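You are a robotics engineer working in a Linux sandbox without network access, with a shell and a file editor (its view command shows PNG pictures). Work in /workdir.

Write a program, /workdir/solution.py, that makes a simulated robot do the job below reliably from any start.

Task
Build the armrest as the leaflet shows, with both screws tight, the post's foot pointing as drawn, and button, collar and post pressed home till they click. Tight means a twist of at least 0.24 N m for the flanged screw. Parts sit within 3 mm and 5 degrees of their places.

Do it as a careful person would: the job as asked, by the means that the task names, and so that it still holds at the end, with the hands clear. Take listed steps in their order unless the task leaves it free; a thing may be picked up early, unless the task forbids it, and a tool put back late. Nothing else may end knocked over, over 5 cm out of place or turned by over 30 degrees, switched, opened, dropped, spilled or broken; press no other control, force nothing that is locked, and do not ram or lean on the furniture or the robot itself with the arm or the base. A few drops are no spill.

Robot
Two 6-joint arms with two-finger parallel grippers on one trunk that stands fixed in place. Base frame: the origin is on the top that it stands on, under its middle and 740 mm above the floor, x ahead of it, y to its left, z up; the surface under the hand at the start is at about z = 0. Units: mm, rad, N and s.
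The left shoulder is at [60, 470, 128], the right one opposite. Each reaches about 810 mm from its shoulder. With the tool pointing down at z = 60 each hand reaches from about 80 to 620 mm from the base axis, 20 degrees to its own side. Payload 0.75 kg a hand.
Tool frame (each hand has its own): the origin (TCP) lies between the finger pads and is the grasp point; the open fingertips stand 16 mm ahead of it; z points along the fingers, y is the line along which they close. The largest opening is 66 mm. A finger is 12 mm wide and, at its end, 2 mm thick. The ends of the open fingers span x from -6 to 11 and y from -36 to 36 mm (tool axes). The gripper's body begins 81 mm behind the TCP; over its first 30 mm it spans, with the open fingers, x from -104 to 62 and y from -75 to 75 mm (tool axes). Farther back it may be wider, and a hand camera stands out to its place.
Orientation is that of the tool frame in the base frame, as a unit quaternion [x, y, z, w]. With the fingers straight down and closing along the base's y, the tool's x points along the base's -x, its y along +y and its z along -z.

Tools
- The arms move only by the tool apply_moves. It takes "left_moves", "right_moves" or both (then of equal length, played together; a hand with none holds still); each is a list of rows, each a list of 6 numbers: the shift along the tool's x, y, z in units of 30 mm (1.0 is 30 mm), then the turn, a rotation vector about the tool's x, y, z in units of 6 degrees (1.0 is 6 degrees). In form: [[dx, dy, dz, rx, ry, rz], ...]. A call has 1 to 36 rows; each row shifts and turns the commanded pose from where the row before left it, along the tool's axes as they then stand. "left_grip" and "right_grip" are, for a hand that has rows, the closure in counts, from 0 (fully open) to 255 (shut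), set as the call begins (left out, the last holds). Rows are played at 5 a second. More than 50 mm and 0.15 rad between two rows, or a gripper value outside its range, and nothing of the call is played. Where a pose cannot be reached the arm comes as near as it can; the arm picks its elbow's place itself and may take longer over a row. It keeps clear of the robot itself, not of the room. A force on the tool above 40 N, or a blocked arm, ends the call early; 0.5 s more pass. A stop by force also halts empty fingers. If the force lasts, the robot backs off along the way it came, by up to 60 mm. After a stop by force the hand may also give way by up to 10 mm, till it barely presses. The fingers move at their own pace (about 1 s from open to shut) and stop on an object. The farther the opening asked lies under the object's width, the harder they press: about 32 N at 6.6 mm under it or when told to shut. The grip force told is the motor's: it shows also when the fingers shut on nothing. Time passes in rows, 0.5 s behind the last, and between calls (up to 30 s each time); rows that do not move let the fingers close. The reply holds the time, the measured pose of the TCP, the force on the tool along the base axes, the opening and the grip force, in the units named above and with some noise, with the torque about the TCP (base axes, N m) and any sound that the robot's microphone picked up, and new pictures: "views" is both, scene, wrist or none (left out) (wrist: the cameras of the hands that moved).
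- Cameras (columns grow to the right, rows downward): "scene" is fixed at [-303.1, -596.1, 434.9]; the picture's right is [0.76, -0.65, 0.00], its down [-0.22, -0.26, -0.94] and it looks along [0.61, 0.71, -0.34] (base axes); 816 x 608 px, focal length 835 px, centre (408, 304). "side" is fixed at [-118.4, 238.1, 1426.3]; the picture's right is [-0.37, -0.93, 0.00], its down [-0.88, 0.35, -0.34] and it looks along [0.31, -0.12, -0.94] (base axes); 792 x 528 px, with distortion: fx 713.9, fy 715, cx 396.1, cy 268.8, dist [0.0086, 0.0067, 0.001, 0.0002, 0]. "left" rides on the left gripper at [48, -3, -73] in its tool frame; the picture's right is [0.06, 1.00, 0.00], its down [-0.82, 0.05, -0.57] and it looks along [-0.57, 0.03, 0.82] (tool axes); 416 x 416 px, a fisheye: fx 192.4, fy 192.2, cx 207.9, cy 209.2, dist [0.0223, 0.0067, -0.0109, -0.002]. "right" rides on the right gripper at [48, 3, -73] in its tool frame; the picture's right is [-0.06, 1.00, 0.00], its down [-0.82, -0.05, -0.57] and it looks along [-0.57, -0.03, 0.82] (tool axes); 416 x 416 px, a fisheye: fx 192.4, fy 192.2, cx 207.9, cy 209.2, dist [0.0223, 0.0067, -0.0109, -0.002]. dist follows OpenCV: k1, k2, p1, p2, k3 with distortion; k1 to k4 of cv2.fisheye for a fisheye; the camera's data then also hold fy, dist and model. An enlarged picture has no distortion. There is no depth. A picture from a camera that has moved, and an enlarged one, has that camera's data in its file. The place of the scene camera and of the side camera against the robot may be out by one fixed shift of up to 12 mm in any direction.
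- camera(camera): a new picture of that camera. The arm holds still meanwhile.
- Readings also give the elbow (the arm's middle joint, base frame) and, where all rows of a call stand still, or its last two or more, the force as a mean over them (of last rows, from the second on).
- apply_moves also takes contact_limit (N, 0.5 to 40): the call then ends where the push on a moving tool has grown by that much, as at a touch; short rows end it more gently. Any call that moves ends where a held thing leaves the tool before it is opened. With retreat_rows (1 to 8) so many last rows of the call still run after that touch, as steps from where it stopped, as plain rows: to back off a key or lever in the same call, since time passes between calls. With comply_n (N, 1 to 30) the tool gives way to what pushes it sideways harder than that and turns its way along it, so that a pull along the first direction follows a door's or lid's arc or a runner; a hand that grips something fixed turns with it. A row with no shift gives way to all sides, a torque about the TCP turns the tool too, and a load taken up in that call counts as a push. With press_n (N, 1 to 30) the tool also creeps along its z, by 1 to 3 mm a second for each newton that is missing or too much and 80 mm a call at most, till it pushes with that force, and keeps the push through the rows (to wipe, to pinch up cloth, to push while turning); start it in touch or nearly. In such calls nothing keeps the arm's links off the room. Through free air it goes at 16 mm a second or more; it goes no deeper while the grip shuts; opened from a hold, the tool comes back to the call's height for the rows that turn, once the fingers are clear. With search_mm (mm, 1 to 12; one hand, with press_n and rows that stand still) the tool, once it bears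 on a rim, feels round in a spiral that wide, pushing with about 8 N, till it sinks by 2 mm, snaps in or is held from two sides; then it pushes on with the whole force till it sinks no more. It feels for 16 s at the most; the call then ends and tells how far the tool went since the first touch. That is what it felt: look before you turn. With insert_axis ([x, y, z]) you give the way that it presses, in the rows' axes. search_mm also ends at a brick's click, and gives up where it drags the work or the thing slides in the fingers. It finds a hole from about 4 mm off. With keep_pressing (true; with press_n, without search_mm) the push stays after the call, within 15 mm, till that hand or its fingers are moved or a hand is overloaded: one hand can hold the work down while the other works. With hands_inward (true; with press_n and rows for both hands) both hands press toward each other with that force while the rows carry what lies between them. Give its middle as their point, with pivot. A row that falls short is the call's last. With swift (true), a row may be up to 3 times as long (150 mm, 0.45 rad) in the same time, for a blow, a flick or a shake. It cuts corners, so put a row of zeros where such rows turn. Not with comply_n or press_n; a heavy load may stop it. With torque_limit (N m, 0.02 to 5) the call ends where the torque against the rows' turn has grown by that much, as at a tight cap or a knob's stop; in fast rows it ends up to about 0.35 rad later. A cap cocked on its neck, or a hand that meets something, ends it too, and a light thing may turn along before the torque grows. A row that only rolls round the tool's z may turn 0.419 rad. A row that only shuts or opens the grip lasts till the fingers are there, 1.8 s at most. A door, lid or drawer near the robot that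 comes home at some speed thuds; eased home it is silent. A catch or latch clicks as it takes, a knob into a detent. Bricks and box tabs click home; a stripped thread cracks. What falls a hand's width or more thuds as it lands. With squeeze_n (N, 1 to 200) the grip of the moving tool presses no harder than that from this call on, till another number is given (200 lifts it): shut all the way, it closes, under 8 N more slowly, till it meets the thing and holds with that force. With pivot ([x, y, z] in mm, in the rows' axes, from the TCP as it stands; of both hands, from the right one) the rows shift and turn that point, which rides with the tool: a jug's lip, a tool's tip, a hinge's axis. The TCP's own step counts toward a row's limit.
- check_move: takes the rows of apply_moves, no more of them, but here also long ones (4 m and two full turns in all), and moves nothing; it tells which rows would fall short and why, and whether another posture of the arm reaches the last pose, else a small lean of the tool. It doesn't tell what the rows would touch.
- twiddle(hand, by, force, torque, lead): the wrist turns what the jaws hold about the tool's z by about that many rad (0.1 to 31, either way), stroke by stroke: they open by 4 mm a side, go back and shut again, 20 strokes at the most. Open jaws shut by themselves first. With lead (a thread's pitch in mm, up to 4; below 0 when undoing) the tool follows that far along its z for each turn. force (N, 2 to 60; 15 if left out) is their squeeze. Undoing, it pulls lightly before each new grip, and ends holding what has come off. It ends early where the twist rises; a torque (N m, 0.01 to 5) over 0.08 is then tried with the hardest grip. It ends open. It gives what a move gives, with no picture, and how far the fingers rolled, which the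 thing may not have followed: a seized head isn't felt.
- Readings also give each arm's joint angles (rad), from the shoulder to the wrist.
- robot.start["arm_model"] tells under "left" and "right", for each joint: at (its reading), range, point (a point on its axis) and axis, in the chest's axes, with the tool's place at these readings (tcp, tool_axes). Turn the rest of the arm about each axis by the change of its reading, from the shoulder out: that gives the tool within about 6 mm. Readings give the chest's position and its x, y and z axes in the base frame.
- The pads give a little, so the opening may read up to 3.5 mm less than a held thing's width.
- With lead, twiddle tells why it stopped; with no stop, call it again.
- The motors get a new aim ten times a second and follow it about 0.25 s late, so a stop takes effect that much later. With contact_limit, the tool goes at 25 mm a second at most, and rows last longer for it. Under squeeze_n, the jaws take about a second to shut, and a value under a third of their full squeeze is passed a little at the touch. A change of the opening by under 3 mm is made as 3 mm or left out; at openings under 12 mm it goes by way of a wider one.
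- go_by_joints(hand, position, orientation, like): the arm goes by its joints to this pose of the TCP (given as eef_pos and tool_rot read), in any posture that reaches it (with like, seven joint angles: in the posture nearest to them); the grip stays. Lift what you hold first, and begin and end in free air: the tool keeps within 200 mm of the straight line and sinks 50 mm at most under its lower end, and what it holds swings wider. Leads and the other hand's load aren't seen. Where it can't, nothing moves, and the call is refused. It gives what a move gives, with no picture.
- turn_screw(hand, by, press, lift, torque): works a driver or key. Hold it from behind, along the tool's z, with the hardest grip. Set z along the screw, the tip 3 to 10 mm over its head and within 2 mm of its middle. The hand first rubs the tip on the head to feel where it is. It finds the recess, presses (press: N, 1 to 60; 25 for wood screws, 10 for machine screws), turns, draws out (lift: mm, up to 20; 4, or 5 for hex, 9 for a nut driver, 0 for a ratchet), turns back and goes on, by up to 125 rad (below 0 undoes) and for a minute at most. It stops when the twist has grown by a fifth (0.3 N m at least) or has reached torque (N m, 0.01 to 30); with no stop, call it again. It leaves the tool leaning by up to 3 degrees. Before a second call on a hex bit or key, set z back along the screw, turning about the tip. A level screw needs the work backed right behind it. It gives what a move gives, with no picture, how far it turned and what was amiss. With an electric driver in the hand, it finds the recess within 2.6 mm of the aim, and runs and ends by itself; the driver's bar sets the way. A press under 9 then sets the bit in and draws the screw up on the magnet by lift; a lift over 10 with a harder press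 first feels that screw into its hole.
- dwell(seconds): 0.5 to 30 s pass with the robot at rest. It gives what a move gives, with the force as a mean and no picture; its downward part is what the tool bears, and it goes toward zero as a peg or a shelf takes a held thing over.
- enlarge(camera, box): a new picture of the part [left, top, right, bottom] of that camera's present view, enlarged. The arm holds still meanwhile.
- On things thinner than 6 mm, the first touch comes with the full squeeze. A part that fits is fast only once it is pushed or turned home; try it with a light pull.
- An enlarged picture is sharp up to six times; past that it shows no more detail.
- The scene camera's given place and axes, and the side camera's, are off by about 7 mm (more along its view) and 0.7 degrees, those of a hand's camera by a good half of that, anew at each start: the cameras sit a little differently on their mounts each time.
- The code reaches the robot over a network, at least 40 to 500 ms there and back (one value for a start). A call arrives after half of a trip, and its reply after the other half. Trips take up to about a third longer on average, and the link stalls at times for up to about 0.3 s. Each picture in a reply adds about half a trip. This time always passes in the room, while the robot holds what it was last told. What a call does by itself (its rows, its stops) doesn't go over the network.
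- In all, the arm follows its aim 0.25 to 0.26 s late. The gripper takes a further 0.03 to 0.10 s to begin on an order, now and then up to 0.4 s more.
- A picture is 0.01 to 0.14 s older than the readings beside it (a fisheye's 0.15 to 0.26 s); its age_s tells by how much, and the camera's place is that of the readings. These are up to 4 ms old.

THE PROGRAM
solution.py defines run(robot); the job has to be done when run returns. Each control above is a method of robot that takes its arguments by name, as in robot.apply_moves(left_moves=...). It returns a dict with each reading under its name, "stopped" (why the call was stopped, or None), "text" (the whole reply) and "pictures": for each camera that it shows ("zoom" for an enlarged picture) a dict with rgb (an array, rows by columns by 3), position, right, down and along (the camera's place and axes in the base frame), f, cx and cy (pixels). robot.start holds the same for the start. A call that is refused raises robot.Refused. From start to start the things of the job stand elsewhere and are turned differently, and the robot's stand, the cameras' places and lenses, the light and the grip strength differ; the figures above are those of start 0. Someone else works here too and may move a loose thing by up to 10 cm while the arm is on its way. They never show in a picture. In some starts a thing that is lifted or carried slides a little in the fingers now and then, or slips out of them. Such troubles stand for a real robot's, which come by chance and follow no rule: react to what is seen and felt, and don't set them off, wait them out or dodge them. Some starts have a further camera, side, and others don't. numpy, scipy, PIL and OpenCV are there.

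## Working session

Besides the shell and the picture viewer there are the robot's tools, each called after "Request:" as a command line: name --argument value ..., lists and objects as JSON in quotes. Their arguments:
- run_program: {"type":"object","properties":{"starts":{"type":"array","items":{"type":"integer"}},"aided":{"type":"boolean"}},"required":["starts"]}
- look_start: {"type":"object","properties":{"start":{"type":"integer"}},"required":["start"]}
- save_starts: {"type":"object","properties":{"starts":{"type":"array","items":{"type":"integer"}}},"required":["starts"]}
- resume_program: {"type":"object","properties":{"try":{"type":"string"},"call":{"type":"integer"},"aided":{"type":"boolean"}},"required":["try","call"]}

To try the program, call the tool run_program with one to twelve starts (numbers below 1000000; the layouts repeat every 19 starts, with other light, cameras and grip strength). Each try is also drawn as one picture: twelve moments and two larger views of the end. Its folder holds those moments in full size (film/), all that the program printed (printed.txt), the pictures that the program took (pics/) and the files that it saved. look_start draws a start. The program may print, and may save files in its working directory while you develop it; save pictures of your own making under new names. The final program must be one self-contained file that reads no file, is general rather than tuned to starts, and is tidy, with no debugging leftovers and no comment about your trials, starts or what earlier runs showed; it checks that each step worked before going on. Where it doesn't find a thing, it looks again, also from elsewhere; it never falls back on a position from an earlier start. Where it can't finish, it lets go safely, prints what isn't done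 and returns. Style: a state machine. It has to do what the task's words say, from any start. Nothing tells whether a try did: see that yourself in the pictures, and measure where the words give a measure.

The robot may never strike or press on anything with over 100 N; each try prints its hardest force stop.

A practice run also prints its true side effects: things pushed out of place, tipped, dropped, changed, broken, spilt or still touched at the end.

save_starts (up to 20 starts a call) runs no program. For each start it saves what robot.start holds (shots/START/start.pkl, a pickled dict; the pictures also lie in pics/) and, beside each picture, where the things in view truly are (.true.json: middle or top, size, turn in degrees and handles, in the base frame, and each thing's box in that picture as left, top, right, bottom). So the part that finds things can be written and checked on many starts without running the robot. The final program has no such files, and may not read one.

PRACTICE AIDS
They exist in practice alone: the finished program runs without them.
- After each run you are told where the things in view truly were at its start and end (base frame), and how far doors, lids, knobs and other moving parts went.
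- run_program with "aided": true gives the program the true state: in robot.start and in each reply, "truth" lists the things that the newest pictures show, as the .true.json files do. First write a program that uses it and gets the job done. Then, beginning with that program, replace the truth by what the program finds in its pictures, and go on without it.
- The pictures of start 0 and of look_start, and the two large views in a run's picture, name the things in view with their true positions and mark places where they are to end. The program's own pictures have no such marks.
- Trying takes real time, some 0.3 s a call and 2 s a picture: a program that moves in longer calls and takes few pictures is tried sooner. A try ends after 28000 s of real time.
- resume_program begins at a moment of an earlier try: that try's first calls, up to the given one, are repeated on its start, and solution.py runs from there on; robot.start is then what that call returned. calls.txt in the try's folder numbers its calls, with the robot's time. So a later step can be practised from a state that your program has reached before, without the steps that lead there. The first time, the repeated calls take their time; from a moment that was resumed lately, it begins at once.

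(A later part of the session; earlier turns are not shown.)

```bash
cd /workdir; cat dev/m_plan.py dev/m_cell.py dev/m_move.py
```

```text
from m_hand import *
from m_parts import *


# ---------------------------------------------------------------------------
# Planning: clearance, routes, and stances for taking and leaving parts
# ---------------------------------------------------------------------------
class Room:
    """The solids that one arm has to keep clear of."""

    def __init__(self, placed, balls=()):
        solids = []
        for shape, T in placed:
            solids += [(apply(T, middle), T[:3, :3], half, False) for middle, half in shape.boxes]
            solids += [(apply(T, (x, y, (z0 + z1) / 2)), T[:3, :3], vec(r, r, (z1 - z0) / 2), True) for x, y, r, z0, z1 in shape.drums]
        solids += [(ball[:3], np.eye(3), np.full(3, ball[3]), True) for ball in balls]
        self.middles, self.axes, self.halves, self.drums = (np.array(column) for column in zip(*solids))

    def distances(self, points, chosen):
        local = np.abs((points[None] - self.middles[chosen, None]) @ self.axes[chosen])
        drums = self.drums[chosen]
        local[drums, :, 0] = np.hypot(local[drums, :, 0], local[drums, :, 1])
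        local[drums, :, 1] = 0
        out = local - self.halves[chosen, None]
        return np.linalg.norm(np.maximum(out, 0), axis=2) + np.minimum(out.max(2), 0)

    def clearance(self, balls, far=60.0):
        """The least distance of any of the balls from any solid, up to `far`."""
        middle = balls[:, :3].mean(0)
        extent = (np.linalg.norm(balls[:, :3] - middle, axis=1) + balls[:, 3]).max()
        near = np.flatnonzero(self.distances(middle[None], slice(None))[:, 0] < extent + far)
        return min(far, (self.distances(balls[:, :3], near) - balls[:, 3]).min()) if len(near) else far


def placed_balls(T, balls):
    return np.c_[apply(T, balls[:, :3]), balls[:, 3]]


def arm_balls(hand, q):
    """Balls along the upper arm and the forearm."""
    q = q + hand.calibration.bend(q)
    elbow, wrist = hand.chain.links(q)[:2]
    shoulder = hand.chain.shoulder
    corner = shoulder + 300 * (rot_z(q[0]) @ rot_y(q[1]))[:, 2]
    centres = np.r_[np.linspace(shoulder, corner, 6), np.linspace(elbow, wrist, 7)]
    return np.c_[centres + hand.calibration.x[9:12], np.full(len(centres), 28.0)]


def limb_balls(hand):
    """Balls round an arm and its gripper as they stand now."""
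    return np.r_[arm_balls(hand, hand.q), placed_balls(hand.T, hand_balls(66)[-21:])] + (0, 0, 0, 15)


class Stance:
    """One hand at one grasp of a part in one place: joints there, backed off, and lifted."""
    BACK = 42.0

    def __init__(self, hand, grasp, place, joints, opening, cost):
        self.hand, self.grasp, self.place, self.opening, self.cost = hand, grasp, place, opening, cost
        self.q, self.backed, self.lifted = joints
        self.T = place @ grasp.tool


class Planner:
    POSTURE = vec(0, 0.3, 1.3, 0, 1.5, 0)

    def __init__(self, cell, hand, thing=None):
        """Plans for this hand, with the thing it is about to move left out of the room."""
        self.cell, self.hand, self.thing = cell, hand, thing
        placed = [(t.kind.shape, t.T) for t in cell.things if t.T is not None and t is not thing and t is not hand.held]
        self.solids = placed + [(cell.jig_shape, cell.jig), (cell.wall_shape, cell.jig)]
        self.room = Room(self.solids)

    def joints(self, T, near=None):
        """Joint angles for a pose in the usual posture, well off the arm's limits."""
        hand = self.hand
        reach = T[:3, 3] - hand.chain.hand * T[:3, 2] - hand.chain.shoulder
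        if np.linalg.norm(reach) > 640 or math.hypot(*reach[:2]) < 120 or math.hypot(*(T[:3, 3] - hand.chain.shoulder)[:2]) < 170:
            return None
        q = hand.joints_for(T, self.POSTURE if near is None else near, 0.12)
        if q is None or q[4] < 0.3 or abs(q[3]) > 2.3 or self.stretch(q) > 599:
            return None
        return q

    def stretch(self, q):
        return np.linalg.norm(self.hand.chain.links(q + self.hand.calibration.bend(q))[1] - self.hand.chain.shoulder)

    def stance(self, grasp, place, lift=30.0, plays=(7, 5, 3.5)):
        """The stance for this grasp and place if the hand has room for it, else None."""
        T = place @ grasp.tool
        if T[2, 2] > (0.1 if T[2, 3] > 50 else -0.5) or abs(T[2, 1]) > 0.52:
            return None
        joints = []
        for goal in (T, T @ pose(-Stance.BACK * EZ), shifted(T, lift * EZ)):
            joints.append(self.joints(goal, joints[0] if joints else None))
            if joints[-1] is None or np.abs(joints[-1] - joints[0]).max() > 1.0:
                return None
        if self.room.clearance(arm_balls(self.hand, joints[0])) < 5:
            return None
        own = Room([(self.thing.kind.shape, place)])
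        for play in plays[-1:] if grasp.ledge else plays:
            opening = min(Hand.OPEN, round(grasp.width + 2 * play))
            balls = hand_balls(opening)
            margins = np.interp(balls[:, 2], (-80, -20, 16), (7, 3, 1))
            low = (apply(T, balls[:, :3])[:, 2] - balls[:, 3] - 2 * (margins - 1)).min()
            if low < 0:
                continue
            balls = np.c_[balls[:, :3], balls[:, 3] + margins]
            swept = np.vstack([placed_balls(T @ pose(-back * EZ), balls) for back in (0, 12, 28)])
            room = self.room.clearance(swept, 10)
            if room > 0 and own.clearance(swept, 10) > 0:
                stretch = max(self.stretch(q) for q in joints)
                cost = (grasp.least_cost(place) + (max(0, stretch - 560) / 25) ** 2 + (plays[0] - play) / 2
                        + 1.5 * max(0, 1 - room / 8) + 2 * max(0, 1.5 - low) + max(0, abs(joints[0][5]) - 2.2)
                        + 2 * max(0, 0.7 - joints[0][4]))
                return Stance(self.hand, grasp, place, joints, opening, cost)
        return None

    def cheapest(self, offers, places, **options):
        """The best stance at any of the places, or None. `offers` tells what each grasp costs elsewhere."""
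        pairs = [(extra + grasp.least_cost(place), grasp, place) for grasp, extra in offers.items() for place in places]
        best = None
        for least, grasp, place in sorted(pairs, key=lambda pair: pair[0]):
            if best and least > best.cost - 0.05:
                break
            stance = self.stance(grasp, place, **options)
            if stance:
                stance.cost += offers[grasp]
                best = stance if not best or stance.cost < best.cost else best
        return best

    def stances(self, places, **options):
        """The cheapest stance for each grasp that has one."""
        found = {grasp: self.cheapest({grasp: 0}, places, **options) for grasp in self.thing.kind.grasps}
        return {grasp: stance for grasp, stance in found.items() if stance}

    def vantage(self, point, far, turn, slant=14):
        """Joint angles from which the camera sees a point `slant` off the tool's axis, the hand turned by about `turn`."""
        hand = self.hand
        outward = about(EZ, heading(point - hand.chain.shoulder))
        for lean, swing in sorted(((a, b) for a in (0, 15, 30, 45, -15) for b in (0, 30, -30, 70, -70)), key=lambda o: math.hypot(2 * o[0], o[1])):
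            R = outward @ about(EY, -lean) @ about(EZ, turn + swing) @ DOWN
            T = pose(point - R @ (hand.mount[:3, 3] + far * about(EY, -slant) @ EZ), R)
            q = self.joints(T)
            if q is not None and self.margin(q, hand.balls(Hand.OPEN), self.room) > 18:
                return q
        return None

    # -- routes ------------------------------------------------------------
    def margin(self, q, balls, room):
        """Clearance of the hand, its load and the arm; the bench counts half."""
        moved = placed_balls(self.hand.calibration.forward(q), balls)
        return min(room.clearance(moved, 35), room.clearance(arm_balls(self.hand, q), 35) + 10, (moved[:, 2] - moved[:, 3]).min() / 2)

    def raised(self, q, height):
        """The same pose higher up, drawn in toward the shoulder where the reach asks for it."""
        T = self.hand.calibration.forward(q)
        inward = unit((self.hand.chain.shoulder - T[:3, 3]) * (1, 1, 0))
        for pull in (0, 0.25, 0.5, 0.8):
            found = self.joints(shifted(T, height * (EZ + pull * inward)), q)
            if found is not None and np.abs(found - q).max() < 1.2:
                return found
        return None

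    def route(self, goal, opening):
        """Joint angles along a roomy way to the goal, or None."""
        hand, start = self.hand, self.hand.q
        balls = hand.balls(opening)
        room = Room(self.solids, limb_balls(self.cell.other(hand)))
        least = min(8, self.margin(start, balls, room) - 1.5, self.margin(goal, balls, room) - 1.5)
        legs = {}

        def leg(a, b):
            key = a.tobytes() + b.tobytes()
            if key not in legs:
                length = max(apart(hand.chain.forward(a), hand.chain.forward(b))[0], 200 * np.abs(b - a).max())
                path = np.linspace(a, b, int(length / 14) + 2)[1:]
                cost = length
                for q in path:
                    margin = self.margin(q, balls, room)
                    cost += length / len(path) * 12 * max(0, 1 - margin / 32) ** 2 if margin > least else math.inf
                    if cost == math.inf:
                        break
                legs[key] = (cost, list(path))
            return legs[key]

        def ends(q):
            return [[]] + [[up] for up in (self.raised(q, height) for height in (45, 100, 170)) if up is not None]

        firsts, lasts, best = ends(start), ends(goal), (math.inf, None)
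        detours = [[]] + [[self.POSTURE * (0, 1, 1, 1, 1, 0) + (start + goal) / 2 * (1, 0, 0, 0, 0, 1) - (0, back, 0, 0, -back, 0)]
                          for back in (0.1, 0.35, 0.6)]
        for detour in detours:
            for first in firsts:
                for last in lasts:
                    points = [start] + first + detour + last + [goal]
                    cost, path = 25.0 * len(points), []
                        if cost < best[0]:
                            cost, path = cost + leg(a, b)[0], path + leg(a, b)[1]
                    best = min(best, (cost, path), key=lambda option: option[0])
            if best[1] is not None:
                break
        return best[1]
from m_plan import *


# ---------------------------------------------------------------------------
# The bench: the jig, the things on it and both hands
# ---------------------------------------------------------------------------
class Cell:
    def __init__(self, robot):
        self.robot = robot
        self.lens = {side: View(robot.start["pictures"][side]) for side in ("left", "right")}
        self.hands = [Hand(self, side) for side in ("left", "right")]
        self.jig_shape, self.jig_spots, self.wall_shape = jig_shape(), jig_spots_shape(), wall_shape()
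        self.jig = None
        self.pad, self.leaflet = Thing(PAD, fixed=True), Thing(LEAFLET, fixed=True)
        self.plate, self.driver, self.sleeve, self.post = Thing(PLATE), Thing(DRIVER), Thing(SLEEVE), Thing(POST)
        self.screws = [Thing(SCREW), Thing(SCREW)]
        self.spring, self.button, self.collar = Thing(SPRING), Thing(BUTTON), Thing(COLLAR)
        self.things = [Thing(STAND, np.eye(4), fixed=True), self.pad, self.leaflet, self.plate, self.driver, self.sleeve,
                       self.post, *self.screws, self.spring, self.button, self.collar]
        self.heard = []
        self.home = None        # where the screwdriver lay when it was first taken

    def call(self, control, **arguments):
        try:
            reply = getattr(self.robot, control)(**arguments)
        except self.robot.Refused as refusal:
            raise Trouble(f"{control} was refused: {refusal}") from refusal
        if "left_eef_pos" in reply:
            for hand in self.hands:
                hand.read(reply)
        if "heard" in reply:
            self.heard.append(str(reply["heard"]))
        return reply

    def other(self, hand):
        return self.hands[1 - self.hands.index(hand)]

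    def where(self, thing):
        for hand in self.hands:
            if hand.held is thing:
                return hand.T @ hand.hold
        return thing.T

    def screens(self, skip=None):
        """What may hide an edge."""
        found = [(t.kind.shape, self.where(t), 1.0) for t in self.things if t is not skip and t.T is not None]
        return found if skip is self.jig_shape else found + [(self.jig_shape, self.jig, -0.6)]

    def sight_jig(self, hand):
        """Corrects the hand's calibration by the jig as its present pictures show it."""
        T, others = hand.T, self.screens(self.jig_shape)
        lever = carried(self.jig[:3, 3] - T[:3, 3])
        doubt = lever @ hand.calibration.doubt(hand.q) @ lever.T
        prior = np.linalg.inv(4 * doubt)
        sure = math.degrees(math.sqrt(np.trace(doubt[3:, 3:]))) < 0.9
        views = sorted(hand.views, key=lambda v: v.f)
        start = self.jig
        if not sure:
            start = search_shape(views[0], self.jig_shape, start, 36, others, turns=range(-8, 9, 2))[1]
            fits = []
            for tip in ((0, 0), (2.5, 0), (-2.5, 0), (0, 2.5), (0, -2.5)):
                tipped = nudged(start, np.r_[0, 0, 0, np.radians(tip), 0])
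                fits.append(fit_shape(views[:1], self.jig_shape, tipped, prior, others, (5, 4, 3, 2), self.jig))
            start = max(fits, key=lambda f: f.share - 0.3 * f.rms).T
        else:
            start = fit_shape(views[:1], self.jig_shape, start, prior, others, (3, 2), self.jig).T
        fit = fit_shape(views, self.jig_shape, start, prior, others, (4, 2.5, 2), self.jig)
        if fit.share < 0.55 or fit.count < 80:
            return fit
        information = np.linalg.inv(fit.cov) - prior + spread(100, 30)
        error = np.linalg.solve(information, np.linalg.inv(fit.cov) @ gap(fit.T, self.jig))
        error = np.where(np.abs(error) < 2 * np.abs(gap(fit.T, self.jig)) + 1e-3, error, gap(fit.T, self.jig))
        back = np.linalg.inv(lever)
        hand.calibration.learn(hand.q, self.jig @ inv(nudged(self.jig, error)) @ T, 2 * back @ np.linalg.inv(information) @ back.T)
        hand.refresh()
        return fit
from m_find import *


# ---------------------------------------------------------------------------
# Going places and looking
# ---------------------------------------------------------------------------
class Mover(Cell):
    PARKED = {"left": pose((340, 380, 250), about(EZ, -20) @ DOWN), "right": pose((300, -430, 250), about(EZ, 20) @ DOWN)}

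    def park(self, hand):
        if apart(hand.T, self.PARKED[hand.side])[0] > 40:
            self.drive(hand, hand.joints_for(self.PARKED[hand.side], Planner.POSTURE))

    def drive(self, hand, goal, opening=None):
        path = Planner(self, hand).route(goal, max(hand.opening, opening or 0))
        if path is None:
            raise Trouble(f"no free way for the {hand.side} hand")
        hand.take_aim()
        hand.glide(path, 28 if hand.held else 42, opening=opening)

    def travel(self, hand, goal, opening=None):
        self.park(self.other(hand))
        self.drive(hand, goal, opening)

    def retreat(self, hand):
        """Lifts the hand, and what it holds, out of whatever it stands in."""
        planner = Planner(self, hand)
        for _ in range(7):
            if planner.margin(hand.q, hand.balls(hand.opening), planner.room) > 9:
                return
            path = None
            if hand.q[4] > 0.25:
                path = None if hand.held else hand.line(hand.T @ pose(-25 * EZ))
                path = path or hand.line(shifted(hand.T, 25 * EZ))
            hand.glide(path or [hand.sunk(-25, TIP)], 7, free=False)

    def look(self, hand, *spots):
        """A wide picture and close ones of (point, radius); the jig in them corrects the hand."""
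        hand.pause()
        feet = [(*arm.chain.shoulder[:2], z, radius) for arm in self.hands for z, radius in ((10, 115), (100, 75))]
        hand.picture().mask_balls(np.r_[limb_balls(self.other(hand)), feet])
        for point, radius in spots:
            hand.picture(point, radius)
        return self.sight_jig(hand)

    def glance(self, point, far, turn, slant=14, hands=None):
        """Looks at a point with the nearest hand that can; tells which one did."""
        for hand in hands or sorted(self.hands, key=lambda hand: np.linalg.norm(point - hand.chain.shoulder)):
            q = Planner(self, hand).vantage(point, far, turn if hand.side == "right" else -turn, slant)
            if q is not None:
                self.travel(hand, q, Hand.OPEN)
                self.look(hand, (point, 45) if far < 220 else (apply(self.jig, (-20, 0, 10)), 170))
                return hand
        return None

    def sight(self, view, skip=None):
        """The picture sorted by colour, with all known things in it accounted for."""
        sight = Sight(view)
        sight.explain(self.jig_shape, self.jig, self.jig_spots)
        for thing in self.things:
            if thing.T is not None and thing is not skip:
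                sight.explain(thing.kind.shape, self.where(thing))
        sight.sort((50, -500), self.jig[:2, 3] + (140 if self.leaflet.T is None else 330, 560))
        return sight

    def match(self, hand, thing, centre, prior):
        """Fits a thing to the hand's closest pictures."""
        views = sorted(hand.views, key=lambda view: view.f)[-1 - (thing.kind.radius > 40):]
        return best_fit(views, thing.kind.in_hand if thing is hand.held else thing.kind.shape, centre, prior, self.screens(thing))

    def refit(self, hand, thing, slack=1.5):
        """Measures a part of the armrest in the hand's present pictures, if they show enough of it."""
        fit = self.match(hand, thing, thing.T, spread((slack, slack, 0.1), (0.05, 0.05, slack / 3)))
        self.note("refit", hand, thing, fit)
        if fit.share > 0.5 and fit.count > 40:
            thing.T = fit.T
        return thing.T is fit.T
```

```bash
cd /workdir; cat dev/m_stock.py dev/m_skill.py
```

```text
from m_move import *


# ---------------------------------------------------------------------------
# Taking stock: finding the jig, the leaflet and every loose thing
# ---------------------------------------------------------------------------
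class Finder(Mover):
    # Rounds of points to look at from afar, in the jig's frame, each with the hand's turn.
    OUTLOOKS = ([(-170, -130, 15), (130, -140, 70), (-170, 130, 15), (130, 140, 70)],
                [(0, -330, 40), (150, -20, 40), (-200, -260, -30), (-190, 0, 60), (0, 330, 40)])

    def find_fixtures(self, pictures):
        """Lays the jig's frame by the given pictures, then ties both hands to it. Returns their wide views."""
        fits = {name: find_jig(View(picture), self.jig_shape) for name, picture in pictures.items()}
        fits = {name: fit for name, fit in fits.items() if fit.share > 0.5}
        if self.jig is None:
            if not fits:
                raise Trouble("the pad is not to be seen")
            yaw = np.average([heading(fit.T[:3, 0]) for fit in fits.values()], weights=[1 if name in self.lens else 20 for name in fits])
            self.jig = pose(np.mean([fit.p for fit in fits.values()], 0) * (1, 1, 0), about(EZ, yaw))
            self.pad.T = self.jig.copy()
        for hand in self.hands:
            hand.pause(opening=Hand.OPEN)
            hand.calibrate_mount()
            self.look(hand, (apply(self.jig, (-20, 0, 10)), 170))
        views = [hand.views[0] for hand in self.hands]
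        self.find_leaflet(views)
        return views

    def find_leaflet(self, views):
        """The leaflet's stand is the one tall thing near the work."""
        self.leaflet.T = None
        sights = [self.sight(view) for view in views]
        places = level_grid(self.jig[0, 3] + np.arange(90, 280, 5), np.arange(-520, 100, 5), 0).reshape(-1, 3)
        for T in propose(sights, LEAFLET, LEAFLET.rests[0], places, range(-20, 21, 2))[:1]:
            fit = fit_shape(views, LEAFLET.shape, T, spread((8, 8, 0.5), (0.3, 0.3, 3)), self.screens(), (8, 5, 3))
            self.note("leaflet", None, fit.p, fit.share, likeness(sights, LEAFLET.marks, fit.T[:3, :3], fit.p[None])[0])
            if likeness(sights, LEAFLET.marks, fit.T[:3, :3], fit.p[None])[0] > 0.5:
                self.leaflet.T = fit.T
                return
        raise Trouble("the leaflet is not to be seen")

    def missing(self):
        return [thing for thing in self.things if thing.T is None]

    def search(self, views=()):
        """Looks for all missing things: first where they last were, then all over the bench."""
        views, tried = list(views), []
        rounds = [[(thing.last * (1, 1, 0), turn) for thing in self.missing() if thing.last is not None for turn in (10, 80)]]
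        rounds += [[(apply(self.jig, (x, y, 0)), turn) for x, y, turn in outlooks] for outlooks in self.OUTLOOKS]
        for outlooks in rounds:
            if outlooks and self.missing():
                for point, turn in outlooks:
                    hand = self.glance(point, 290, turn)
                    views += hand.views[:1] if hand else []
                for thing in self.missing():
                    if thing.kind.levels and views:
                        self.spot_large(thing, views)
                self.spot_small(views, tried)

    def spot_large(self, thing, views):
        sights, best = [self.sight(view) for view in views], Fit(np.eye(4))
        for k, level in enumerate(thing.kind.levels):
            if best.score < (1.6 if k == 1 else 1.3):
                places = level_grid(np.arange(60, 720, 6), np.arange(-500, 560, 6), level).reshape(-1, 3)
                best = max(recognise(sights, thing.kind, places, self.screens()) + [best], key=lambda fit: fit.score)
        self.note("large", None, thing, best)
        if best.score > 1.1:
            thing.T = thing.kind.resting(best.T)

    def spot_small(self, views, tried):
        """Goes to the patches that most views agree on and sees what they are."""
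        for _ in range(9):
            if all(thing.kind.levels for thing in self.missing()):
                return
            patches = [(*middle, min(1, area / 120), k) for k, view in enumerate(views)
                       for middle, area in self.sight(view).patches()
                       if area < 6000 and all(np.linalg.norm(middle - spot) > 24 for spot in tried)]
            if not patches:
                return
            points, weights, owners = np.split(np.array(patches), (3, 4), 1)
            near = (np.linalg.norm(points[:, None] - points, axis=2) < 20) * weights.T
            support = sum((near * (owners.T == k)).max(1) for k in range(len(views)))
            if support.max() < 0.6:
                return
            tried.append(np.average(points, 0, near[support.argmax()]))
            self.examine(tried[-1], views, min(support.max(), 4))

    def examine(self, spot, views, support):
        """Tells from close by, and if need be from several sides, which small part lies at a spot, and how."""
        loose = [thing for thing in self.things if not thing.fixed and not thing.kind.levels]
        places = footings(self.jig_shape, self.jig, spot, 34, 2)
        for thing in (self.plate, self.sleeve):
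            if thing.fixed:
                tops = footings(thing.kind.shape, thing.T, spot, 34, 2)
                places = np.r_[places, tops[tops[:, 2] > 0]]
        sights, options, ranked = [], [], []
        for turn in (70, -10, 130):
            hand = self.glance(spot, 190, turn, 28)
            if hand is None:
                continue
            views.append(hand.views[0])
            sights.append(self.sight(hand.views[-1]))
            for kind in dict.fromkeys(thing.kind for thing in loose):
                fits = recognise(sights[-1:], kind, places, self.screens(), range(0, 360, 15))
                options += [(kind, rest, fit.T) for rest, fit in enumerate(fits) if fit.score > 0.45]
            ranked = sorted(((self.weigh(sights, kind, T) + 0.15 * (rest == 0), kind.name, rest, k)
                             for k, (kind, rest, T) in enumerate(options)), reverse=True)
            self.note("examine", hand, spot, support, [(name, rest, round(score, 2)) for score, name, rest, _ in ranked[:4]], [(options[k][0], options[k][2]) for *_, k in ranked[:1]])
            if not ranked or ranked[0][0] < 0.6:
                return
            rival = next((option[0] for option in ranked if option[1:3] != ranked[0][1:3]), 0)
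            if ranked[0][0] > 1.9 - 0.5 * len(sights) and ranked[0][0] - rival > 0.35 / len(sights) ** 2:
                break
        if ranked and ranked[0][0] + 0.15 * support > 1.3:
            kind, _, T = options[ranked[0][3]]
            thing = min((thing for thing in loose if thing.kind is kind),
                        key=lambda thing: -1 if thing.T is None else np.linalg.norm(thing.middle - spot))
            if thing.T is None or ranked[0][0] > 1.6:
                thing.T = T

    def weigh(self, sights, kind, T):
        """The mean score of a pose over pictures that may each be a little off."""
        prior = spread((2.5, 2.5, 1), (kind.lean, kind.lean, 4))
        fits = [fit_shape([sight.view], kind.shape, T, prior, self.screens(), (9, 6, 4, 2.5)) for sight in sights]
        return np.mean([scored([sight], kind, fit).score for sight, fit in zip(sights, fits)])

    def find_studs(self):
        """Measures just where the pad's studs stand."""
        hand = self.glance(apply(self.pad.T, (0, 0, STUD_TOP)), 210, 20)
        if hand is None:
            raise Trouble("no hand can look at the pad")
        for y in (STUD, -STUD):
            hand.picture(apply(self.pad.T, (0, y, 45)), 18)
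        if not self.refit(hand, self.pad, 2.5):
            raise Trouble("the pad's studs are not to be seen")
from m_stock import *


# ---------------------------------------------------------------------------
# Handling: taking a part, turning it over if need be, putting it down
# ---------------------------------------------------------------------------
class Handler(Finder):
    SNUG = (4, 2.5)         # how far each finger opens where a part is let go

    def inspect(self, hand, thing):
        """Measures a loose thing from where the hand stands; tells whether it is still there."""
        kind = thing.kind
        self.look(hand, (thing.middle, kind.radius + 16))
        prior = spread((8, 8, 0.7 * kind.lean), (kind.lean, kind.lean, 8), offset=thing.middle - thing.T[:3, 3])
        fit = scored([self.sight(hand.views[-1], thing)], kind, self.match(hand, thing, kind.resting(thing.T), prior))
        self.note("inspect", hand, thing, fit)
        if fit.score > 0.75:
            thing.T = fit.T
        else:
            thing.lose()
        return thing.T is not None

    def measure_hold(self, hand):
        """Measures how the part sits in the fingers, from the present pictures; it may have slid or swung."""
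        T, thing = hand.T, hand.held
        place, pinch = T @ hand.hold, apply(T @ hand.hold, hand.source.grasp.point)
        lever = pinch - place[:3, 3]
        prior = spread((2, 0.8, 2), (2, 5, 2), T[:3, :3], lever) + hand.felt * spread((99, 99, 0.3), 99)
        if thing.kind.ragged:
            prior += spread((99, 99, 0.2), 99, frame(pinch - (T @ hand.mount)[:3, 3], T[:3, 1]), lever)
        fit = self.match(hand, thing, place, prior)
        if fit.share < 0.6:
            prior = spread((4, 0.8, 4), (3, 9, 3), T[:3, :3], lever)
            for swing in (0, 20, -20):
                other = self.match(hand, thing, pose(pinch, about(T[:3, 1], swing)) @ pose(-pinch) @ place, prior)
                fit = other if other.share > fit.share + 0.12 and other.count > 0.8 * fit.count else fit
        self.note("hold", hand, thing, fit)
        if fit.share > 0.35:
            hand.hold = inv(T) @ fit.T
        return fit.share > 0.35

    def tool_for(self, hand, place):
        """The tool's pose that puts the held part at a place."""
        return hand.held.kind.nearest(place, hand.T @ hand.hold) @ inv(hand.hold)

    # -- taking --------------------------------------------------------------
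    def fetch(self, thing, offers):
        """Takes a thing with one of the grasps that `offers` lists, with their costs, for each hand."""
        for _ in range(7):
            if thing.T is None:
                self.search()
            if thing.T is None:
                if not self.move_aside(self.post):
                    raise Trouble(f"the {thing.kind.name} is nowhere to be seen")
                continue
            if any(self.burdens(other, thing) and self.move_aside(other, thing) for other in self.loose(but=thing)):
                continue
            take = self.best_take(thing, thing.T, offers)
            if take is None:
                self.rearrange(thing, offers)
            elif self.pick(thing, take):
                return take.hand
        raise Trouble(f"the {thing.kind.name} could not be taken")

    def loose(self, but):
        return [thing for thing in self.things if thing is not but and not thing.fixed and thing.T is not None]

    def burdens(self, other, thing):
        """Whether lifting a thing would lift the other one too."""
        room, balls = Room([(other.kind.shape, other.T)]), thing.balls()
        lifted = min(room.clearance(balls + (0, 0, height, 0)) for height in range(6, 41, 3))
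        return lifted < min(room.clearance(balls), 3) - 2.5

    def best_take(self, thing, place, offers, **options):
        takes = [Planner(self, hand, thing).cheapest(costs, thing.kind.alike(place), **options) for hand, costs in offers.items()]
        return min((take for take in takes if take), key=lambda take: take.cost, default=None)

    def pick(self, thing, stance):
        """Tells whether the thing is in the hand; if not, where it lies has been measured anew."""
        hand, grasp = stance.hand, stance.grasp
        self.note("pick", hand, thing.kind.name, grasp.width, angle(stance.T[:3, 2], -EZ), stance.cost, stance.opening)
        self.travel(hand, stance.backed, stance.opening)
        if not self.inspect(hand, thing):
            return False
        place = thing.kind.nearest(thing.T, stance.place)
        T = place @ grasp.tool
        far, turn = apart(T, stance.T)
        if far > 12 or turn > 12 or (max(far, turn) > 3 and not Planner(self, hand, thing).stance(grasp, place)):
            return False
        hand.move(T @ pose(-16 * EZ))
        hand.settle(T @ pose(-16 * EZ), TIP, 1.8, 2, within=4)
        hand.move(T, 6)
        hand.settle(T, TIP, 1.0, 1.5, within=1.0)
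        if grasp.ledge:
            hand.lower(apply(T, TIP)[2] - grasp.ledge - 1.5, TIP, 4)
        self.note("at grasp", hand, gap(hand.T @ pose(TIP), T @ pose(TIP))[:3], hand.force)
        hand.pause(opening=0, squeeze_n=200)
        hand.pause()
        self.note("closed", hand, hand.opening, hand.squeeze, grasp.width)
        if abs(hand.opening - grasp.width + 1.5) > 4:
            hand.pause(opening=stance.opening)
            hand.back_off(Stance.BACK)
            thing.lose()
            return False
        stance.place, stance.T, hold = place, T, inv(hand.T) @ place
        if thing is self.driver and self.home is None:
            self.home = place
        hand.held, hand.hold, hand.source, hand.felt = thing, shifted(hold, -apply(hold, grasp.point)[1] * EY), stance, False
        hand.move(shifted(hand.T, 28 * EZ), 8)
        if not self.still_holds(hand):
            raise Trouble(f"the {thing.kind.name} slipped out of the fingers")
        return True

    def still_holds(self, hand):
        """Whether the fingers still have their part; if not, it counts as lost."""
        if hand.held and hand.opening < 2:
            hand.held.T = self.where(hand.held)
            hand.held.lose()
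            hand.held = None
        return hand.held is not None

    # -- putting down ----------------------------------------------------------
    def release(self, hand, opening):
        hand.held.T, hand.held = self.where(hand.held), None
        hand.pause(opening=opening)
        hand.back_off(Stance.BACK)

    def put(self, stance):
        """Sets the held thing down gently in this stance."""
        hand, thing = stance.hand, stance.hand.held
        self.travel(hand, stance.lifted)
        self.look(hand, (apply(self.where(thing), thing.kind.middle), thing.kind.radius + 14))
        self.measure_hold(hand)
        T = self.tool_for(hand, stance.place)
        fingers = placed_balls(T, hand_balls(stance.opening))
        T = shifted(T, max(0, 1 - (fingers[:, 2] - fingers[:, 3]).min()) * EZ)
        if max(apart(T, stance.T)) > 30 or hand.line(shifted(T, 8 * EZ)) is None or hand.joints_for(T) is None:
            T = stance.T
        hand.move(hand.over(T, TIP, 9), 6)
        hand.lower(apply(T, TIP)[2], TIP, 5)
        self.note("put", hand, thing.kind.name, apply(hand.T, TIP) - apply(T, TIP), hand.force)
        self.release(hand, stance.opening)
        thing.lose()

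    def let_go(self, hand):
        """The last resort: lowers the held thing where the hand is till it touches, and opens."""
        thing = hand.held
        for _ in range(30):
            if not hand.touching and apply(self.where(thing), thing.kind.points)[:, 2].min() > 1:
                hand.glide([hand.sunk(8, TIP)], 4, free=False)
        self.release(hand, hand.opening + 9)
        thing.lose()

    def free_spots(self, thing, crews, shun=None):
        """Roomy spots on the bench, the handiest first. A hand of each crew reaches them; none is near the thing to shun."""
        room = Planner(self, self.hands[0], thing).room
        grid = level_grid(np.arange(110, 560, 15), np.arange(-420, 421, 15), 0).reshape(-1, 3)
        free = room.distances(grid + 10 * EZ, slice(None)).min(0)
        worth = np.minimum(free, thing.kind.radius + 45) - 0.04 * np.linalg.norm(grid - thing.middle, axis=1)
        worth[free < 0.4 * thing.kind.radius + 22] = -np.inf
        for crew in crews:
            worth -= np.min([hand.chain.strain(grid) for hand in crew], 0)
        if shun:
            worth[Room([(shun.kind.shape, shun.T)]).distances(grid, slice(None)).min(0) < thing.kind.radius + 85] = -np.inf
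        for _ in range(14):
            if np.isfinite(worth.max()):
                spot = grid[worth.argmax()]
                worth[np.linalg.norm(grid - spot, axis=1) < 55] = -np.inf
                yield spot

    def placings(self, thing, spot):
        """The poses in which a thing can be let go on a spot, each with the pose that it then rests in."""
        kind, room = thing.kind, Planner(self, self.hands[0], thing).room
        for start in kind.rests + kind.topples:
            rest = max(kind.rests, key=lambda rest: np.sum(rest[:3, :3] * start[:3, :3]))
            for yaw in [0] if kind.round and abs(start[2, 2]) > 0.99 else range(0, 360, 30):
                spin = pose(spot, about(EZ, yaw))
                if room.clearance(Thing(kind, spin @ start).balls(), 20) > 12:
                    yield spin @ start, spin @ rest

    def plan_shift(self, thing, start, offers=None, shun=None, shifts=1):
        """Cost and stances of taking a thing from `start` to a free spot, or None.

        With `offers`, one of those grasps is to suit the thing after so many shifts."""
        planners = [Planner(self, hand, thing) for hand in self.hands]
        takes = {planner: found for planner in planners if (found := planner.stances(thing.kind.alike(start)))}
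        crews = [[planner.hand for planner in takes]]
        if offers and shifts == 1:
            crews.append([hand for hand in offers if offers[hand]])
        plans = []
        for count, spot in enumerate(self.free_spots(thing, crews, shun) if all(crews) else ()):
            for place, rest in self.placings(thing, spot):
                puts = [(planner.cheapest({grasp: take.cost for grasp, take in found.items()}, thing.kind.alike(place), plays=self.SNUG), found)
                        for planner, found in takes.items()]
                for put, found in puts:
                    if put and shifts > 1:
                        if self.plan_shift(thing, rest, offers, shun):
                            return put.cost, found[put.grasp], put
                    elif onward := put and (self.best_take(thing, rest, offers) if offers else put):
                        plans.append((put.cost + onward.cost + count / 2, found[put.grasp], put))
            if count >= 3 and (plans or shifts > 1):
                break
        return min(plans, key=lambda plan: plan[0], default=None)

    def shift(self, thing, plan):
        """Carries out such a plan. Things that lay close may have been propped, so they are looked for anew."""
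        _, take, put = plan
        if self.pick(thing, take):
            near = Room([(thing.kind.shape, take.place)])
            self.put(put)
            for other in self.loose(but=thing):
                if near.clearance(other.balls()) < 4:
                    other.lose()
            self.search()

    def move_aside(self, thing, shun=None):
        """Tells whether there was a way to take a thing elsewhere."""
        plan = None if thing.fixed or thing.T is None else self.plan_shift(thing, thing.T, shun=shun)
        if plan:
            self.shift(thing, plan)
        return plan is not None

    def hinders(self, other, thing):
        """Whether a thing could be taken somehow if the other were not there."""
        T, other.T = other.T, None
        free = self.best_take(thing, thing.T, {hand: dict.fromkeys(thing.kind.grasps, 0) for hand in self.hands})
        other.T = T
        return free is not None

    def rearrange(self, thing, offers, shun=None):
        """Lays a thing so that it can be taken as needed, or clears away the part that is in the way."""
        plan = self.plan_shift(thing, thing.T, offers, shun) or self.plan_shift(thing, thing.T, offers, shun, 2)
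        if plan:
            self.shift(thing, plan)
            return
        gaps = {other: Room([(other.kind.shape, other.T)]).clearance(thing.balls(), 90) for other in self.loose(but=thing)}
        near = (other for other in sorted(gaps, key=gaps.get) if gaps[other] < 4 or (gaps[other] < 80 and self.hinders(other, thing)))
        if not any(self.move_aside(other, thing) for other in near):
            thing.lose()
            raise Trouble(f"no hand can take the {thing.kind.name} as it lies")

    def homes(self):
        """Poses that count as the screwdriver's place, in groups, the nearest first."""
        for far in (0, 12, 25):
            yield [T for way in range(0, 360, 45 if far else 360) for T in DRIVER.alike(shifted(self.home, far * about(EZ, way) @ EX))]

    def put_back(self, hand):
        """Sets the held thing down: the screwdriver in its place, a part where it was taken or on a free spot."""
        thing, stance = hand.held, hand.source
        if thing is self.driver:
            groups = self.homes()
        elif apply(stance.place, thing.kind.points)[:, 2].min() > 30:
            groups = ([T for place, _ in self.placings(thing, spot) for T in thing.kind.alike(place)] for spot in self.free_spots(thing, [[hand]]))
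        else:
            groups = ()
        puts = (Planner(self, hand, thing).cheapest({stance.grasp: 0}, places, plays=self.SNUG) for places in groups)
        self.put(next((put for put in puts if put), stance))
```

```bash
cd /workdir; cat dev/m_work.py dev/m_job.py
```

```text
from m_skill import *


# ---------------------------------------------------------------------------
# Fitting: setting a part into its place and pressing it home
# ---------------------------------------------------------------------------
class Seat:
    """Where a part goes, in the frame of the thing that takes it.

    Its underside meets that thing at height `mouth`, with `play` mm and `twist` degrees to spare, and
    is let go `short` of its place. `spots` (x, radius) are what to look at in lining it up.
    `landing` is the way to a flat beside a shallow mouth, on which the part can feel the mouth's height."""

    def __init__(self, base, T, mouth, play, spots, twist=1.5, short=0.0, entry=8.0, landing=None, snaps=False):
        self.base, self.local, self.play, self.spots = base, T, play, spots
        self.twist, self.short, self.landing, self.snaps = twist, short, landing, snaps
        self.depth = mouth - T[2, 3]
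        self.entry = min(self.depth - short, entry)     # how far the part is lowered to see whether it goes in

    @property
    def T(self):
        return self.base.T @ self.local

    def at(self, height):
        """The part's pose with its underside at this height over the mouth."""
        return self.T @ pose((self.depth + height) * EZ)


class Fitter(Handler):
    LOOSE, SEATED = 44.4, 38.4      # heights of a screw's tip on the thread's start and when it is home

    def __init__(self, robot):
        super().__init__(robot)
        across, holes = about(EZ, -90), ((STUD, 34), (-STUD, 34))
        self.seats = {
            self.plate: Seat(self.pad, pose(PAD_TOP * EZ, across), STUD_TOP, 0.6, holes, twist=0.4, short=4.5),
            self.sleeve: Seat(self.pad, pose((PAD_TOP + 4) * EZ, across), STUD_TOP, 0.6, holes, twist=0.4),
            **{screw: Seat(self.pad, pose((0, y, self.LOOSE)), STUD_TOP, 0.6, ((0, 20),), short=1.5, landing=-12 * EX)
               for screw, y in zip(self.screws, (-STUD, STUD))},
            self.spring: Seat(self.sleeve, pose((BOSS, 0, 9)), BOSS_TOP, 0.7, ((0, 26),), short=4.5, entry=10),
            self.button: Seat(self.sleeve, pose((BOSS, 0, 17.3)), BOSS_TOP, 0.6, ((0, 30),), snaps=True),
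            self.collar: Seat(self.sleeve, pose((0, 0, 88.5)), TOWER_TOP, 0.7, ((0, 52),), snaps=True),
            self.post: Seat(self.collar, pose((0, 0, -80)), 17, 1.0, ((0, 52),), snaps=True)}

    @contextlib.contextmanager
    def foreseen(self, thing):
        """The bench as it will be at this part's turn: earlier parts in their seats, later ones cleared away."""
        now, parts = {part: part.T for part in self.seats}, list(self.seats)
        for part in parts:
            if part is not thing:
                part.T = self.seats[part].T if parts.index(part) < parts.index(thing) else None
        try:
            yield
        finally:
            for part, T in now.items():
                part.T = T

    def keep_in_reach(self, thing):
        """Moves a part that could no longer be taken once the sleeve's tower stands beside it."""
        for _ in range(3):
            with self.foreseen(thing):
                offers, tower = self.offers(self.leaves(thing)), Thing(SLEEVE, self.sleeve.T)
                if thing.T is None or self.best_take(thing, thing.T, offers) or self.plan_shift(thing, thing.T, offers):
                    return
            self.rearrange(thing, offers, tower)

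    def leaves(self, thing):
        """For each hand and grasp, the stance in which it leaves the thing in its seat."""
        seat = self.seats[thing]
        places = thing.kind.alike(seat.at(seat.short - seat.depth))
        return {hand: Planner(self, hand, thing).stances(places, lift=seat.depth - seat.short + 28, plays=self.SNUG)
                for hand in self.hands}

    @staticmethod
    def offers(leaves):
        return {hand: {grasp: 1.5 * stance.cost for grasp, stance in found.items()} for hand, found in leaves.items()}

    def mount(self, thing):
        """Brings a part into its seat. One that is down but has not clicked is pressed on from above."""
        seat = self.seats[thing]
        if not thing.fixed:
            self.set_in(thing, seat)
        if seat.snaps and not self.clicked():
            self.press_down(thing)
        if seat.snaps and not self.clicked():
            raise Trouble(f"the {thing.kind.name} did not click home")

    def set_in(self, thing, seat):
        """Fetches a part, sets it into its seat and sees that it is there."""
        leaves = self.leaves(thing)
        hand = self.fetch(thing, self.offers(leaves))
        leave = leaves[hand][hand.source.grasp]
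        self.note("leave", hand, angle(leave.T[:3, 2], -EZ), leave.cost, leave.opening)
        self.travel(hand, leave.lifted)
        self.heard.clear()
        try:
            self.enter(hand, seat)
            self.slide(hand, seat)
            if seat.snaps:
                self.press(hand, hand.hold[:3, 3], 34, seat.T[2, 3] - 5)
        finally:
            thing.fixed = seat.snaps and self.clicked()
        self.release(hand, leave.opening)
        self.confirm(hand, thing, seat)

    def study(self, hand, seat, wide=False):
        """Sees the held part and its seat in the same pictures."""
        if not self.still_holds(hand):
            raise Trouble("the part slipped out of the fingers")
        above = (self.where(hand.held)[2, 3] - seat.at(0)[2, 3]) / 2
        spots = [(apply(seat.at(above + min(hand.held.kind.middle[2], 10)), (x, 0, 0)), radius + above) for x, radius in seat.spots]
        if wide:
            self.look(hand, (seat.at(0)[:3, 3], 120), *spots)
        else:
            hand.pause()
            for spot in spots:
                hand.picture(*spot)
        self.refit(hand, seat.base)
        if not self.measure_hold(hand):
            raise Trouble(f"the {hand.held.kind.name} does not sit in the fingers as it should")
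        T = self.tool_for(hand, seat.at(seat.short - seat.depth))
        if Planner(self, hand).room.clearance(placed_balls(T, hand_balls(round(hand.opening)))) < -2:
            raise Trouble(f"the {hand.held.kind.name} has shifted too far in the fingers")
        return self.tool_for(hand, seat.at(0)), hand.hold[:3, 3]

    def enter(self, hand, seat):
        """Lines the held part up and lowers it into the mouth of its seat."""
        T, point = self.study(hand, seat, wide=True)
        hand.move(hand.over(T, point, 6), 6)
        hand.settle(T, point, 2, 2, height=6, within=3, tries=3)
        T, point = self.study(hand, seat)
        mouth = seat.at(0)[2, 3]
        if seat.landing is not None:
            hand.move(hand.over(shifted(T, seat.landing), point, 5), 6)
            hand.lower(mouth - 6, point)
            self.feel_depth(hand, mouth)
            hand.rise(mouth + 4, point)
            T, point = self.tool_for(hand, seat.at(0)), hand.hold[:3, 3]
            hand.move(hand.over(T, point, 5), 6)
        for attempt in range(7):
            aside = about(EZ, 120 * attempt) @ EX * (attempt > 2)
            hand.settle(shifted(T, aside), point, seat.play, (1.2, 1.2, seat.twist), height=5, within=2.5)
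            left = hand.lower(mouth - seat.entry, point)
            self.note("lowered", hand, left, hand.force, apply(hand.T, point) - seat.at(0)[:3, 3])
            if left > seat.entry / 2:
                hand.rub(point, 1.5)
                left = hand.lower(mouth - seat.entry, point)
                self.note("rubbed", hand, left, hand.force, apply(hand.T, point) - seat.at(0)[:3, 3])
            if left <= seat.entry / 2:
                return
            if not hand.felt:
                self.feel_depth(hand, mouth - 0.4)
            hand.rise(mouth + 3, hand.hold[:3, 3])
            T, point = self.study(hand, seat)
        raise Trouble(f"the {hand.held.kind.name} does not go in")

    def feel_depth(self, hand, height, most=4.0):
        """A touch at a known height tells how far along the camera's line of sight the held part is."""
        place = hand.T @ hand.hold
        sight = unit(place[:3, 3] - (hand.T @ hand.mount)[:3, 3])
        self.note("felt", hand, height - place[2, 3], hand.force)
        hand.hold = inv(hand.T) @ shifted(place, sight * np.clip(height - place[2, 3], -most, most) / min(sight[2], -0.5))
        hand.felt = True

    def slide(self, hand, seat):
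        """Takes the held part straight down till it is at its seat or meets resistance."""
        start = hand.T
        left = (start @ hand.hold)[2, 3] - seat.T[2, 3] - seat.short
        for travel in np.linspace(0, left, math.ceil(max(left - 1, 0) / 14) + 1)[1:]:
            if hand.force[2] < 12 and not (seat.snaps and self.clicked()):
                hand.move(shifted(start, -travel * EZ), 4, free=False)
                self.note("slid", hand, (hand.T @ hand.hold)[2, 3] - seat.T[2, 3], hand.force)

    def press(self, hand, point, most, floor):
        """Pushes a point of the tool down, harder and harder, till it clicks or the point passes the floor."""
        for force in np.minimum(np.arange(10, most + 20, 4), most):
            if not self.clicked() and apply(hand.T, point)[2] > floor:
                hand.push(point, force)
                self.note("pushed", hand, force, apply(hand.T, point), hand.force, hand.opening)
        hand.relax()

    def press_down(self, thing):
        """Presses on a part with both fingertips."""
        stance = self.best_take(thing, thing.T, {hand: dict.fromkeys(thing.kind.pushes, 0) for hand in self.hands}, plays=(0,))
        if stance is None:
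            raise Trouble(f"no hand can press on the {thing.kind.name}")
        hand, top = stance.hand, apply(stance.T, TIP)
        self.travel(hand, stance.backed, stance.opening)
        self.look(hand, (top, 45))
        self.refit(hand, thing)
        T = thing.kind.nearest(thing.T, stance.place) @ stance.grasp.tool
        hand.move(hand.over(T, TIP, 8), 6)
        hand.settle(T, TIP, 1, 2, height=6, within=3)
        hand.lower(top[2] - 9, TIP)
        self.press(hand, TIP, 36, top[2] - 10)
        hand.back_off(Stance.BACK)

    def clicked(self):
        return any(word in sound for sound in self.heard for word in ("snap", "click"))

    def dull(self, view, thing):
        """Whether a steel part fails to stand out against the dark sleeve, whose holes have much its outline."""
        if thing.kind.gleams is None:
            return False
        red = view.smooth[..., 0]
        light = sample(np.ascontiguousarray(red), view.project(apply(thing.T, thing.kind.gleams))[None])
        self.note("gleam", None, np.percentile(light, 70) / np.percentile(red, 40))
        return np.percentile(light, 70) < 1.5 * np.percentile(red, 40)

    def confirm(self, hand, thing, seat):
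        """Sees, with the fingers off it, that a part is down in its seat."""
        kind = thing.kind
        thing.T = kind.nearest(seat.T, thing.T)
        self.look(hand, (thing.middle, kind.radius + 14))
        goal, prior = thing.T, spread((1.5, 1.5, 3), (2.5, 2.5, 1.5))
        fits = [self.match(hand, thing, shifted(goal, height * EZ), prior) for height in (0, 5, 11)]
        fit = max(fits, key=lambda fit: fit.share - 0.01 * abs(fit.p[2] - goal[2, 3]))
        self.note("confirm", hand, thing, fit)
        thing.T = fit.T
        if (fit.share < 0.5 or self.dull(hand.views[-1], thing)) and not thing.fixed:
            thing.lose()
            raise Trouble(f"the {kind.name} is not in its place")
        if (fit.p[2] - goal[2, 3] > (8 if seat.snaps else 3) or angle(fit.T[:3, 2], goal[:3, 2]) > 8) and not thing.fixed:
            raise Trouble(f"the {kind.name} is not down in its place")
        thing.T, thing.fixed = goal, True
        self.refit(hand, thing)
from m_screw import *


# ---------------------------------------------------------------------------
# The job as a state machine
# ---------------------------------------------------------------------------
class State(enum.Enum):
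    SURVEY = "finding the parts"
    ARRANGE = "laying the parts within reach"
    PLATE = "laying the plate over the studs"
    SLEEVE = "setting the sleeve over the studs"
    INSERT = "setting the screws in"
    RUN_DOWN = "running the screws down"
    TIGHTEN = "tightening the screws"
    STOW = "putting the screwdriver back"
    SPRING = "setting the spring in"
    BUTTON = "pressing the button home"
    COLLAR = "pressing the collar home"
    POST = "pressing the post home"
    CLEAR = "taking the hands clear"
    DONE = "done"


class Job(Screwer):
    TRIES = 8       # troubles in one state before the job is given up

    def __init__(self, robot):
        super().__init__(robot)
        self.state = State.SURVEY
        self.troubles = collections.Counter()
        self.tight = []

    def run(self):
        while self.state is not State.DONE and self.troubles[self.state] < self.TRIES:
            try:
                self.state = getattr(self, "do_" + self.state.name.lower())()
                self.note("state", None, self.state.name)
            except Trouble as trouble:
                print(f"{self.state.value}: {trouble}")
                self.troubles[self.state] += 1
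                self.recover()
        if self.state is State.DONE:
            print("The armrest is built.")
        else:
            states = list(State)
            if self.jig is not None:
                with contextlib.suppress(Trouble):
                    self.do_clear()
            print("Not done:", "; ".join(state.value for state in states[states.index(self.state):-2]))

    def recover(self):
        """Frees both hands and sets down what they still hold."""
        for hand in self.hands if self.jig is not None else ():
            for attempt in range(4):
                try:
                    self.free(hand, anywhere=attempt == 3)
                    break
                except Trouble as trouble:
                    print(f"freeing the {hand.side} hand: {trouble}")

    def free(self, hand, anywhere):
        hand.relax()
        if self.still_holds(hand) and hand.held.fixed:
            self.release(hand, hand.opening + 9)
        elif not hand.held and (hand.opening < 15 or hand.squeeze > 8):
            hand.pause(opening=max(15, hand.opening + 10))
        self.retreat(hand)
        if hand.held and anywhere:
            self.let_go(hand)
        elif hand.held:
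            self.put_back(hand)

    # -- the states; each returns the next one ---------------------------------
    def do_survey(self):
        pictures = self.robot.start["pictures"]
        if self.troubles[self.state]:
            for hand in self.hands:
                hand.move(hand.T @ pose((10, 0, -12), about(EZ, 12)))
            pictures = {name: self.call("camera", camera=name)["pictures"][name] for name in pictures}
        self.search(self.find_fixtures(pictures))
        return State.ARRANGE

    def do_arrange(self):
        if self.troubles[self.state] < 2:
            if self.missing():
                self.move_aside(self.post)
            self.pair_screws()
            for thing in list(self.seats)[2:]:
                self.keep_in_reach(thing)
        return State.PLATE

    def pair_screws(self):
        """The screws are alike, so each is meant for the stud on its own side."""
        right, left = self.screws
        if all(screw.T is not None and not screw.fixed for screw in self.screws) and right.middle[1] > left.middle[1]:
            right.T, left.T = left.T, right.T

    def do_plate(self):
        self.find_studs()
        self.mount(self.plate)
        return State.SLEEVE

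    def do_sleeve(self):
        self.find_studs()
        self.mount(self.sleeve)
        return State.INSERT

    def do_insert(self):
        self.pair_screws()
        for screw in self.screws:
            self.mount(screw)
        return State.RUN_DOWN

    def do_run_down(self):
        for screw in self.screws:
            self.run_down(screw)
        return State.TIGHTEN

    def do_tighten(self):
        hand = self.fetch(self.driver, {self.hands[1]: dict.fromkeys(DRIVING, 0)})
        for screw in self.screws:
            if screw not in self.tight:
                self.tighten(hand, screw)
                self.tight.append(screw)
        return State.STOW

    def do_stow(self):
        hand = self.hands[1]
        if hand.held:
            self.put_back(hand)
        self.search()
        if self.driver.T is not None and self.stowed():
            return State.SPRING
        self.troubles[State.STOW] += 1
        self.fetch(self.driver, {hand: dict.fromkeys(DRIVER.grasps, 0)})
        return State.STOW

    def stowed(self):
        return np.linalg.norm(self.driver.middle - apply(self.home, DRIVER.middle)) < 35 and angle(self.driver.T[:3, 2], self.home[:3, 2]) < 18

    def do_spring(self):
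        self.mount(self.spring)
        return State.BUTTON

    def do_button(self):
        self.mount(self.button)
        return State.COLLAR

    def do_collar(self):
        self.mount(self.collar)
        self.collar.T = COLLAR.nearest(self.collar.T, self.sleeve.T)
        return State.POST

    def do_post(self):
        self.mount(self.post)
        return State.CLEAR

    def do_clear(self):
        for hand in self.hands:
            self.park(hand)
        return State.DONE


def run(robot):
    Job(robot).run()
```

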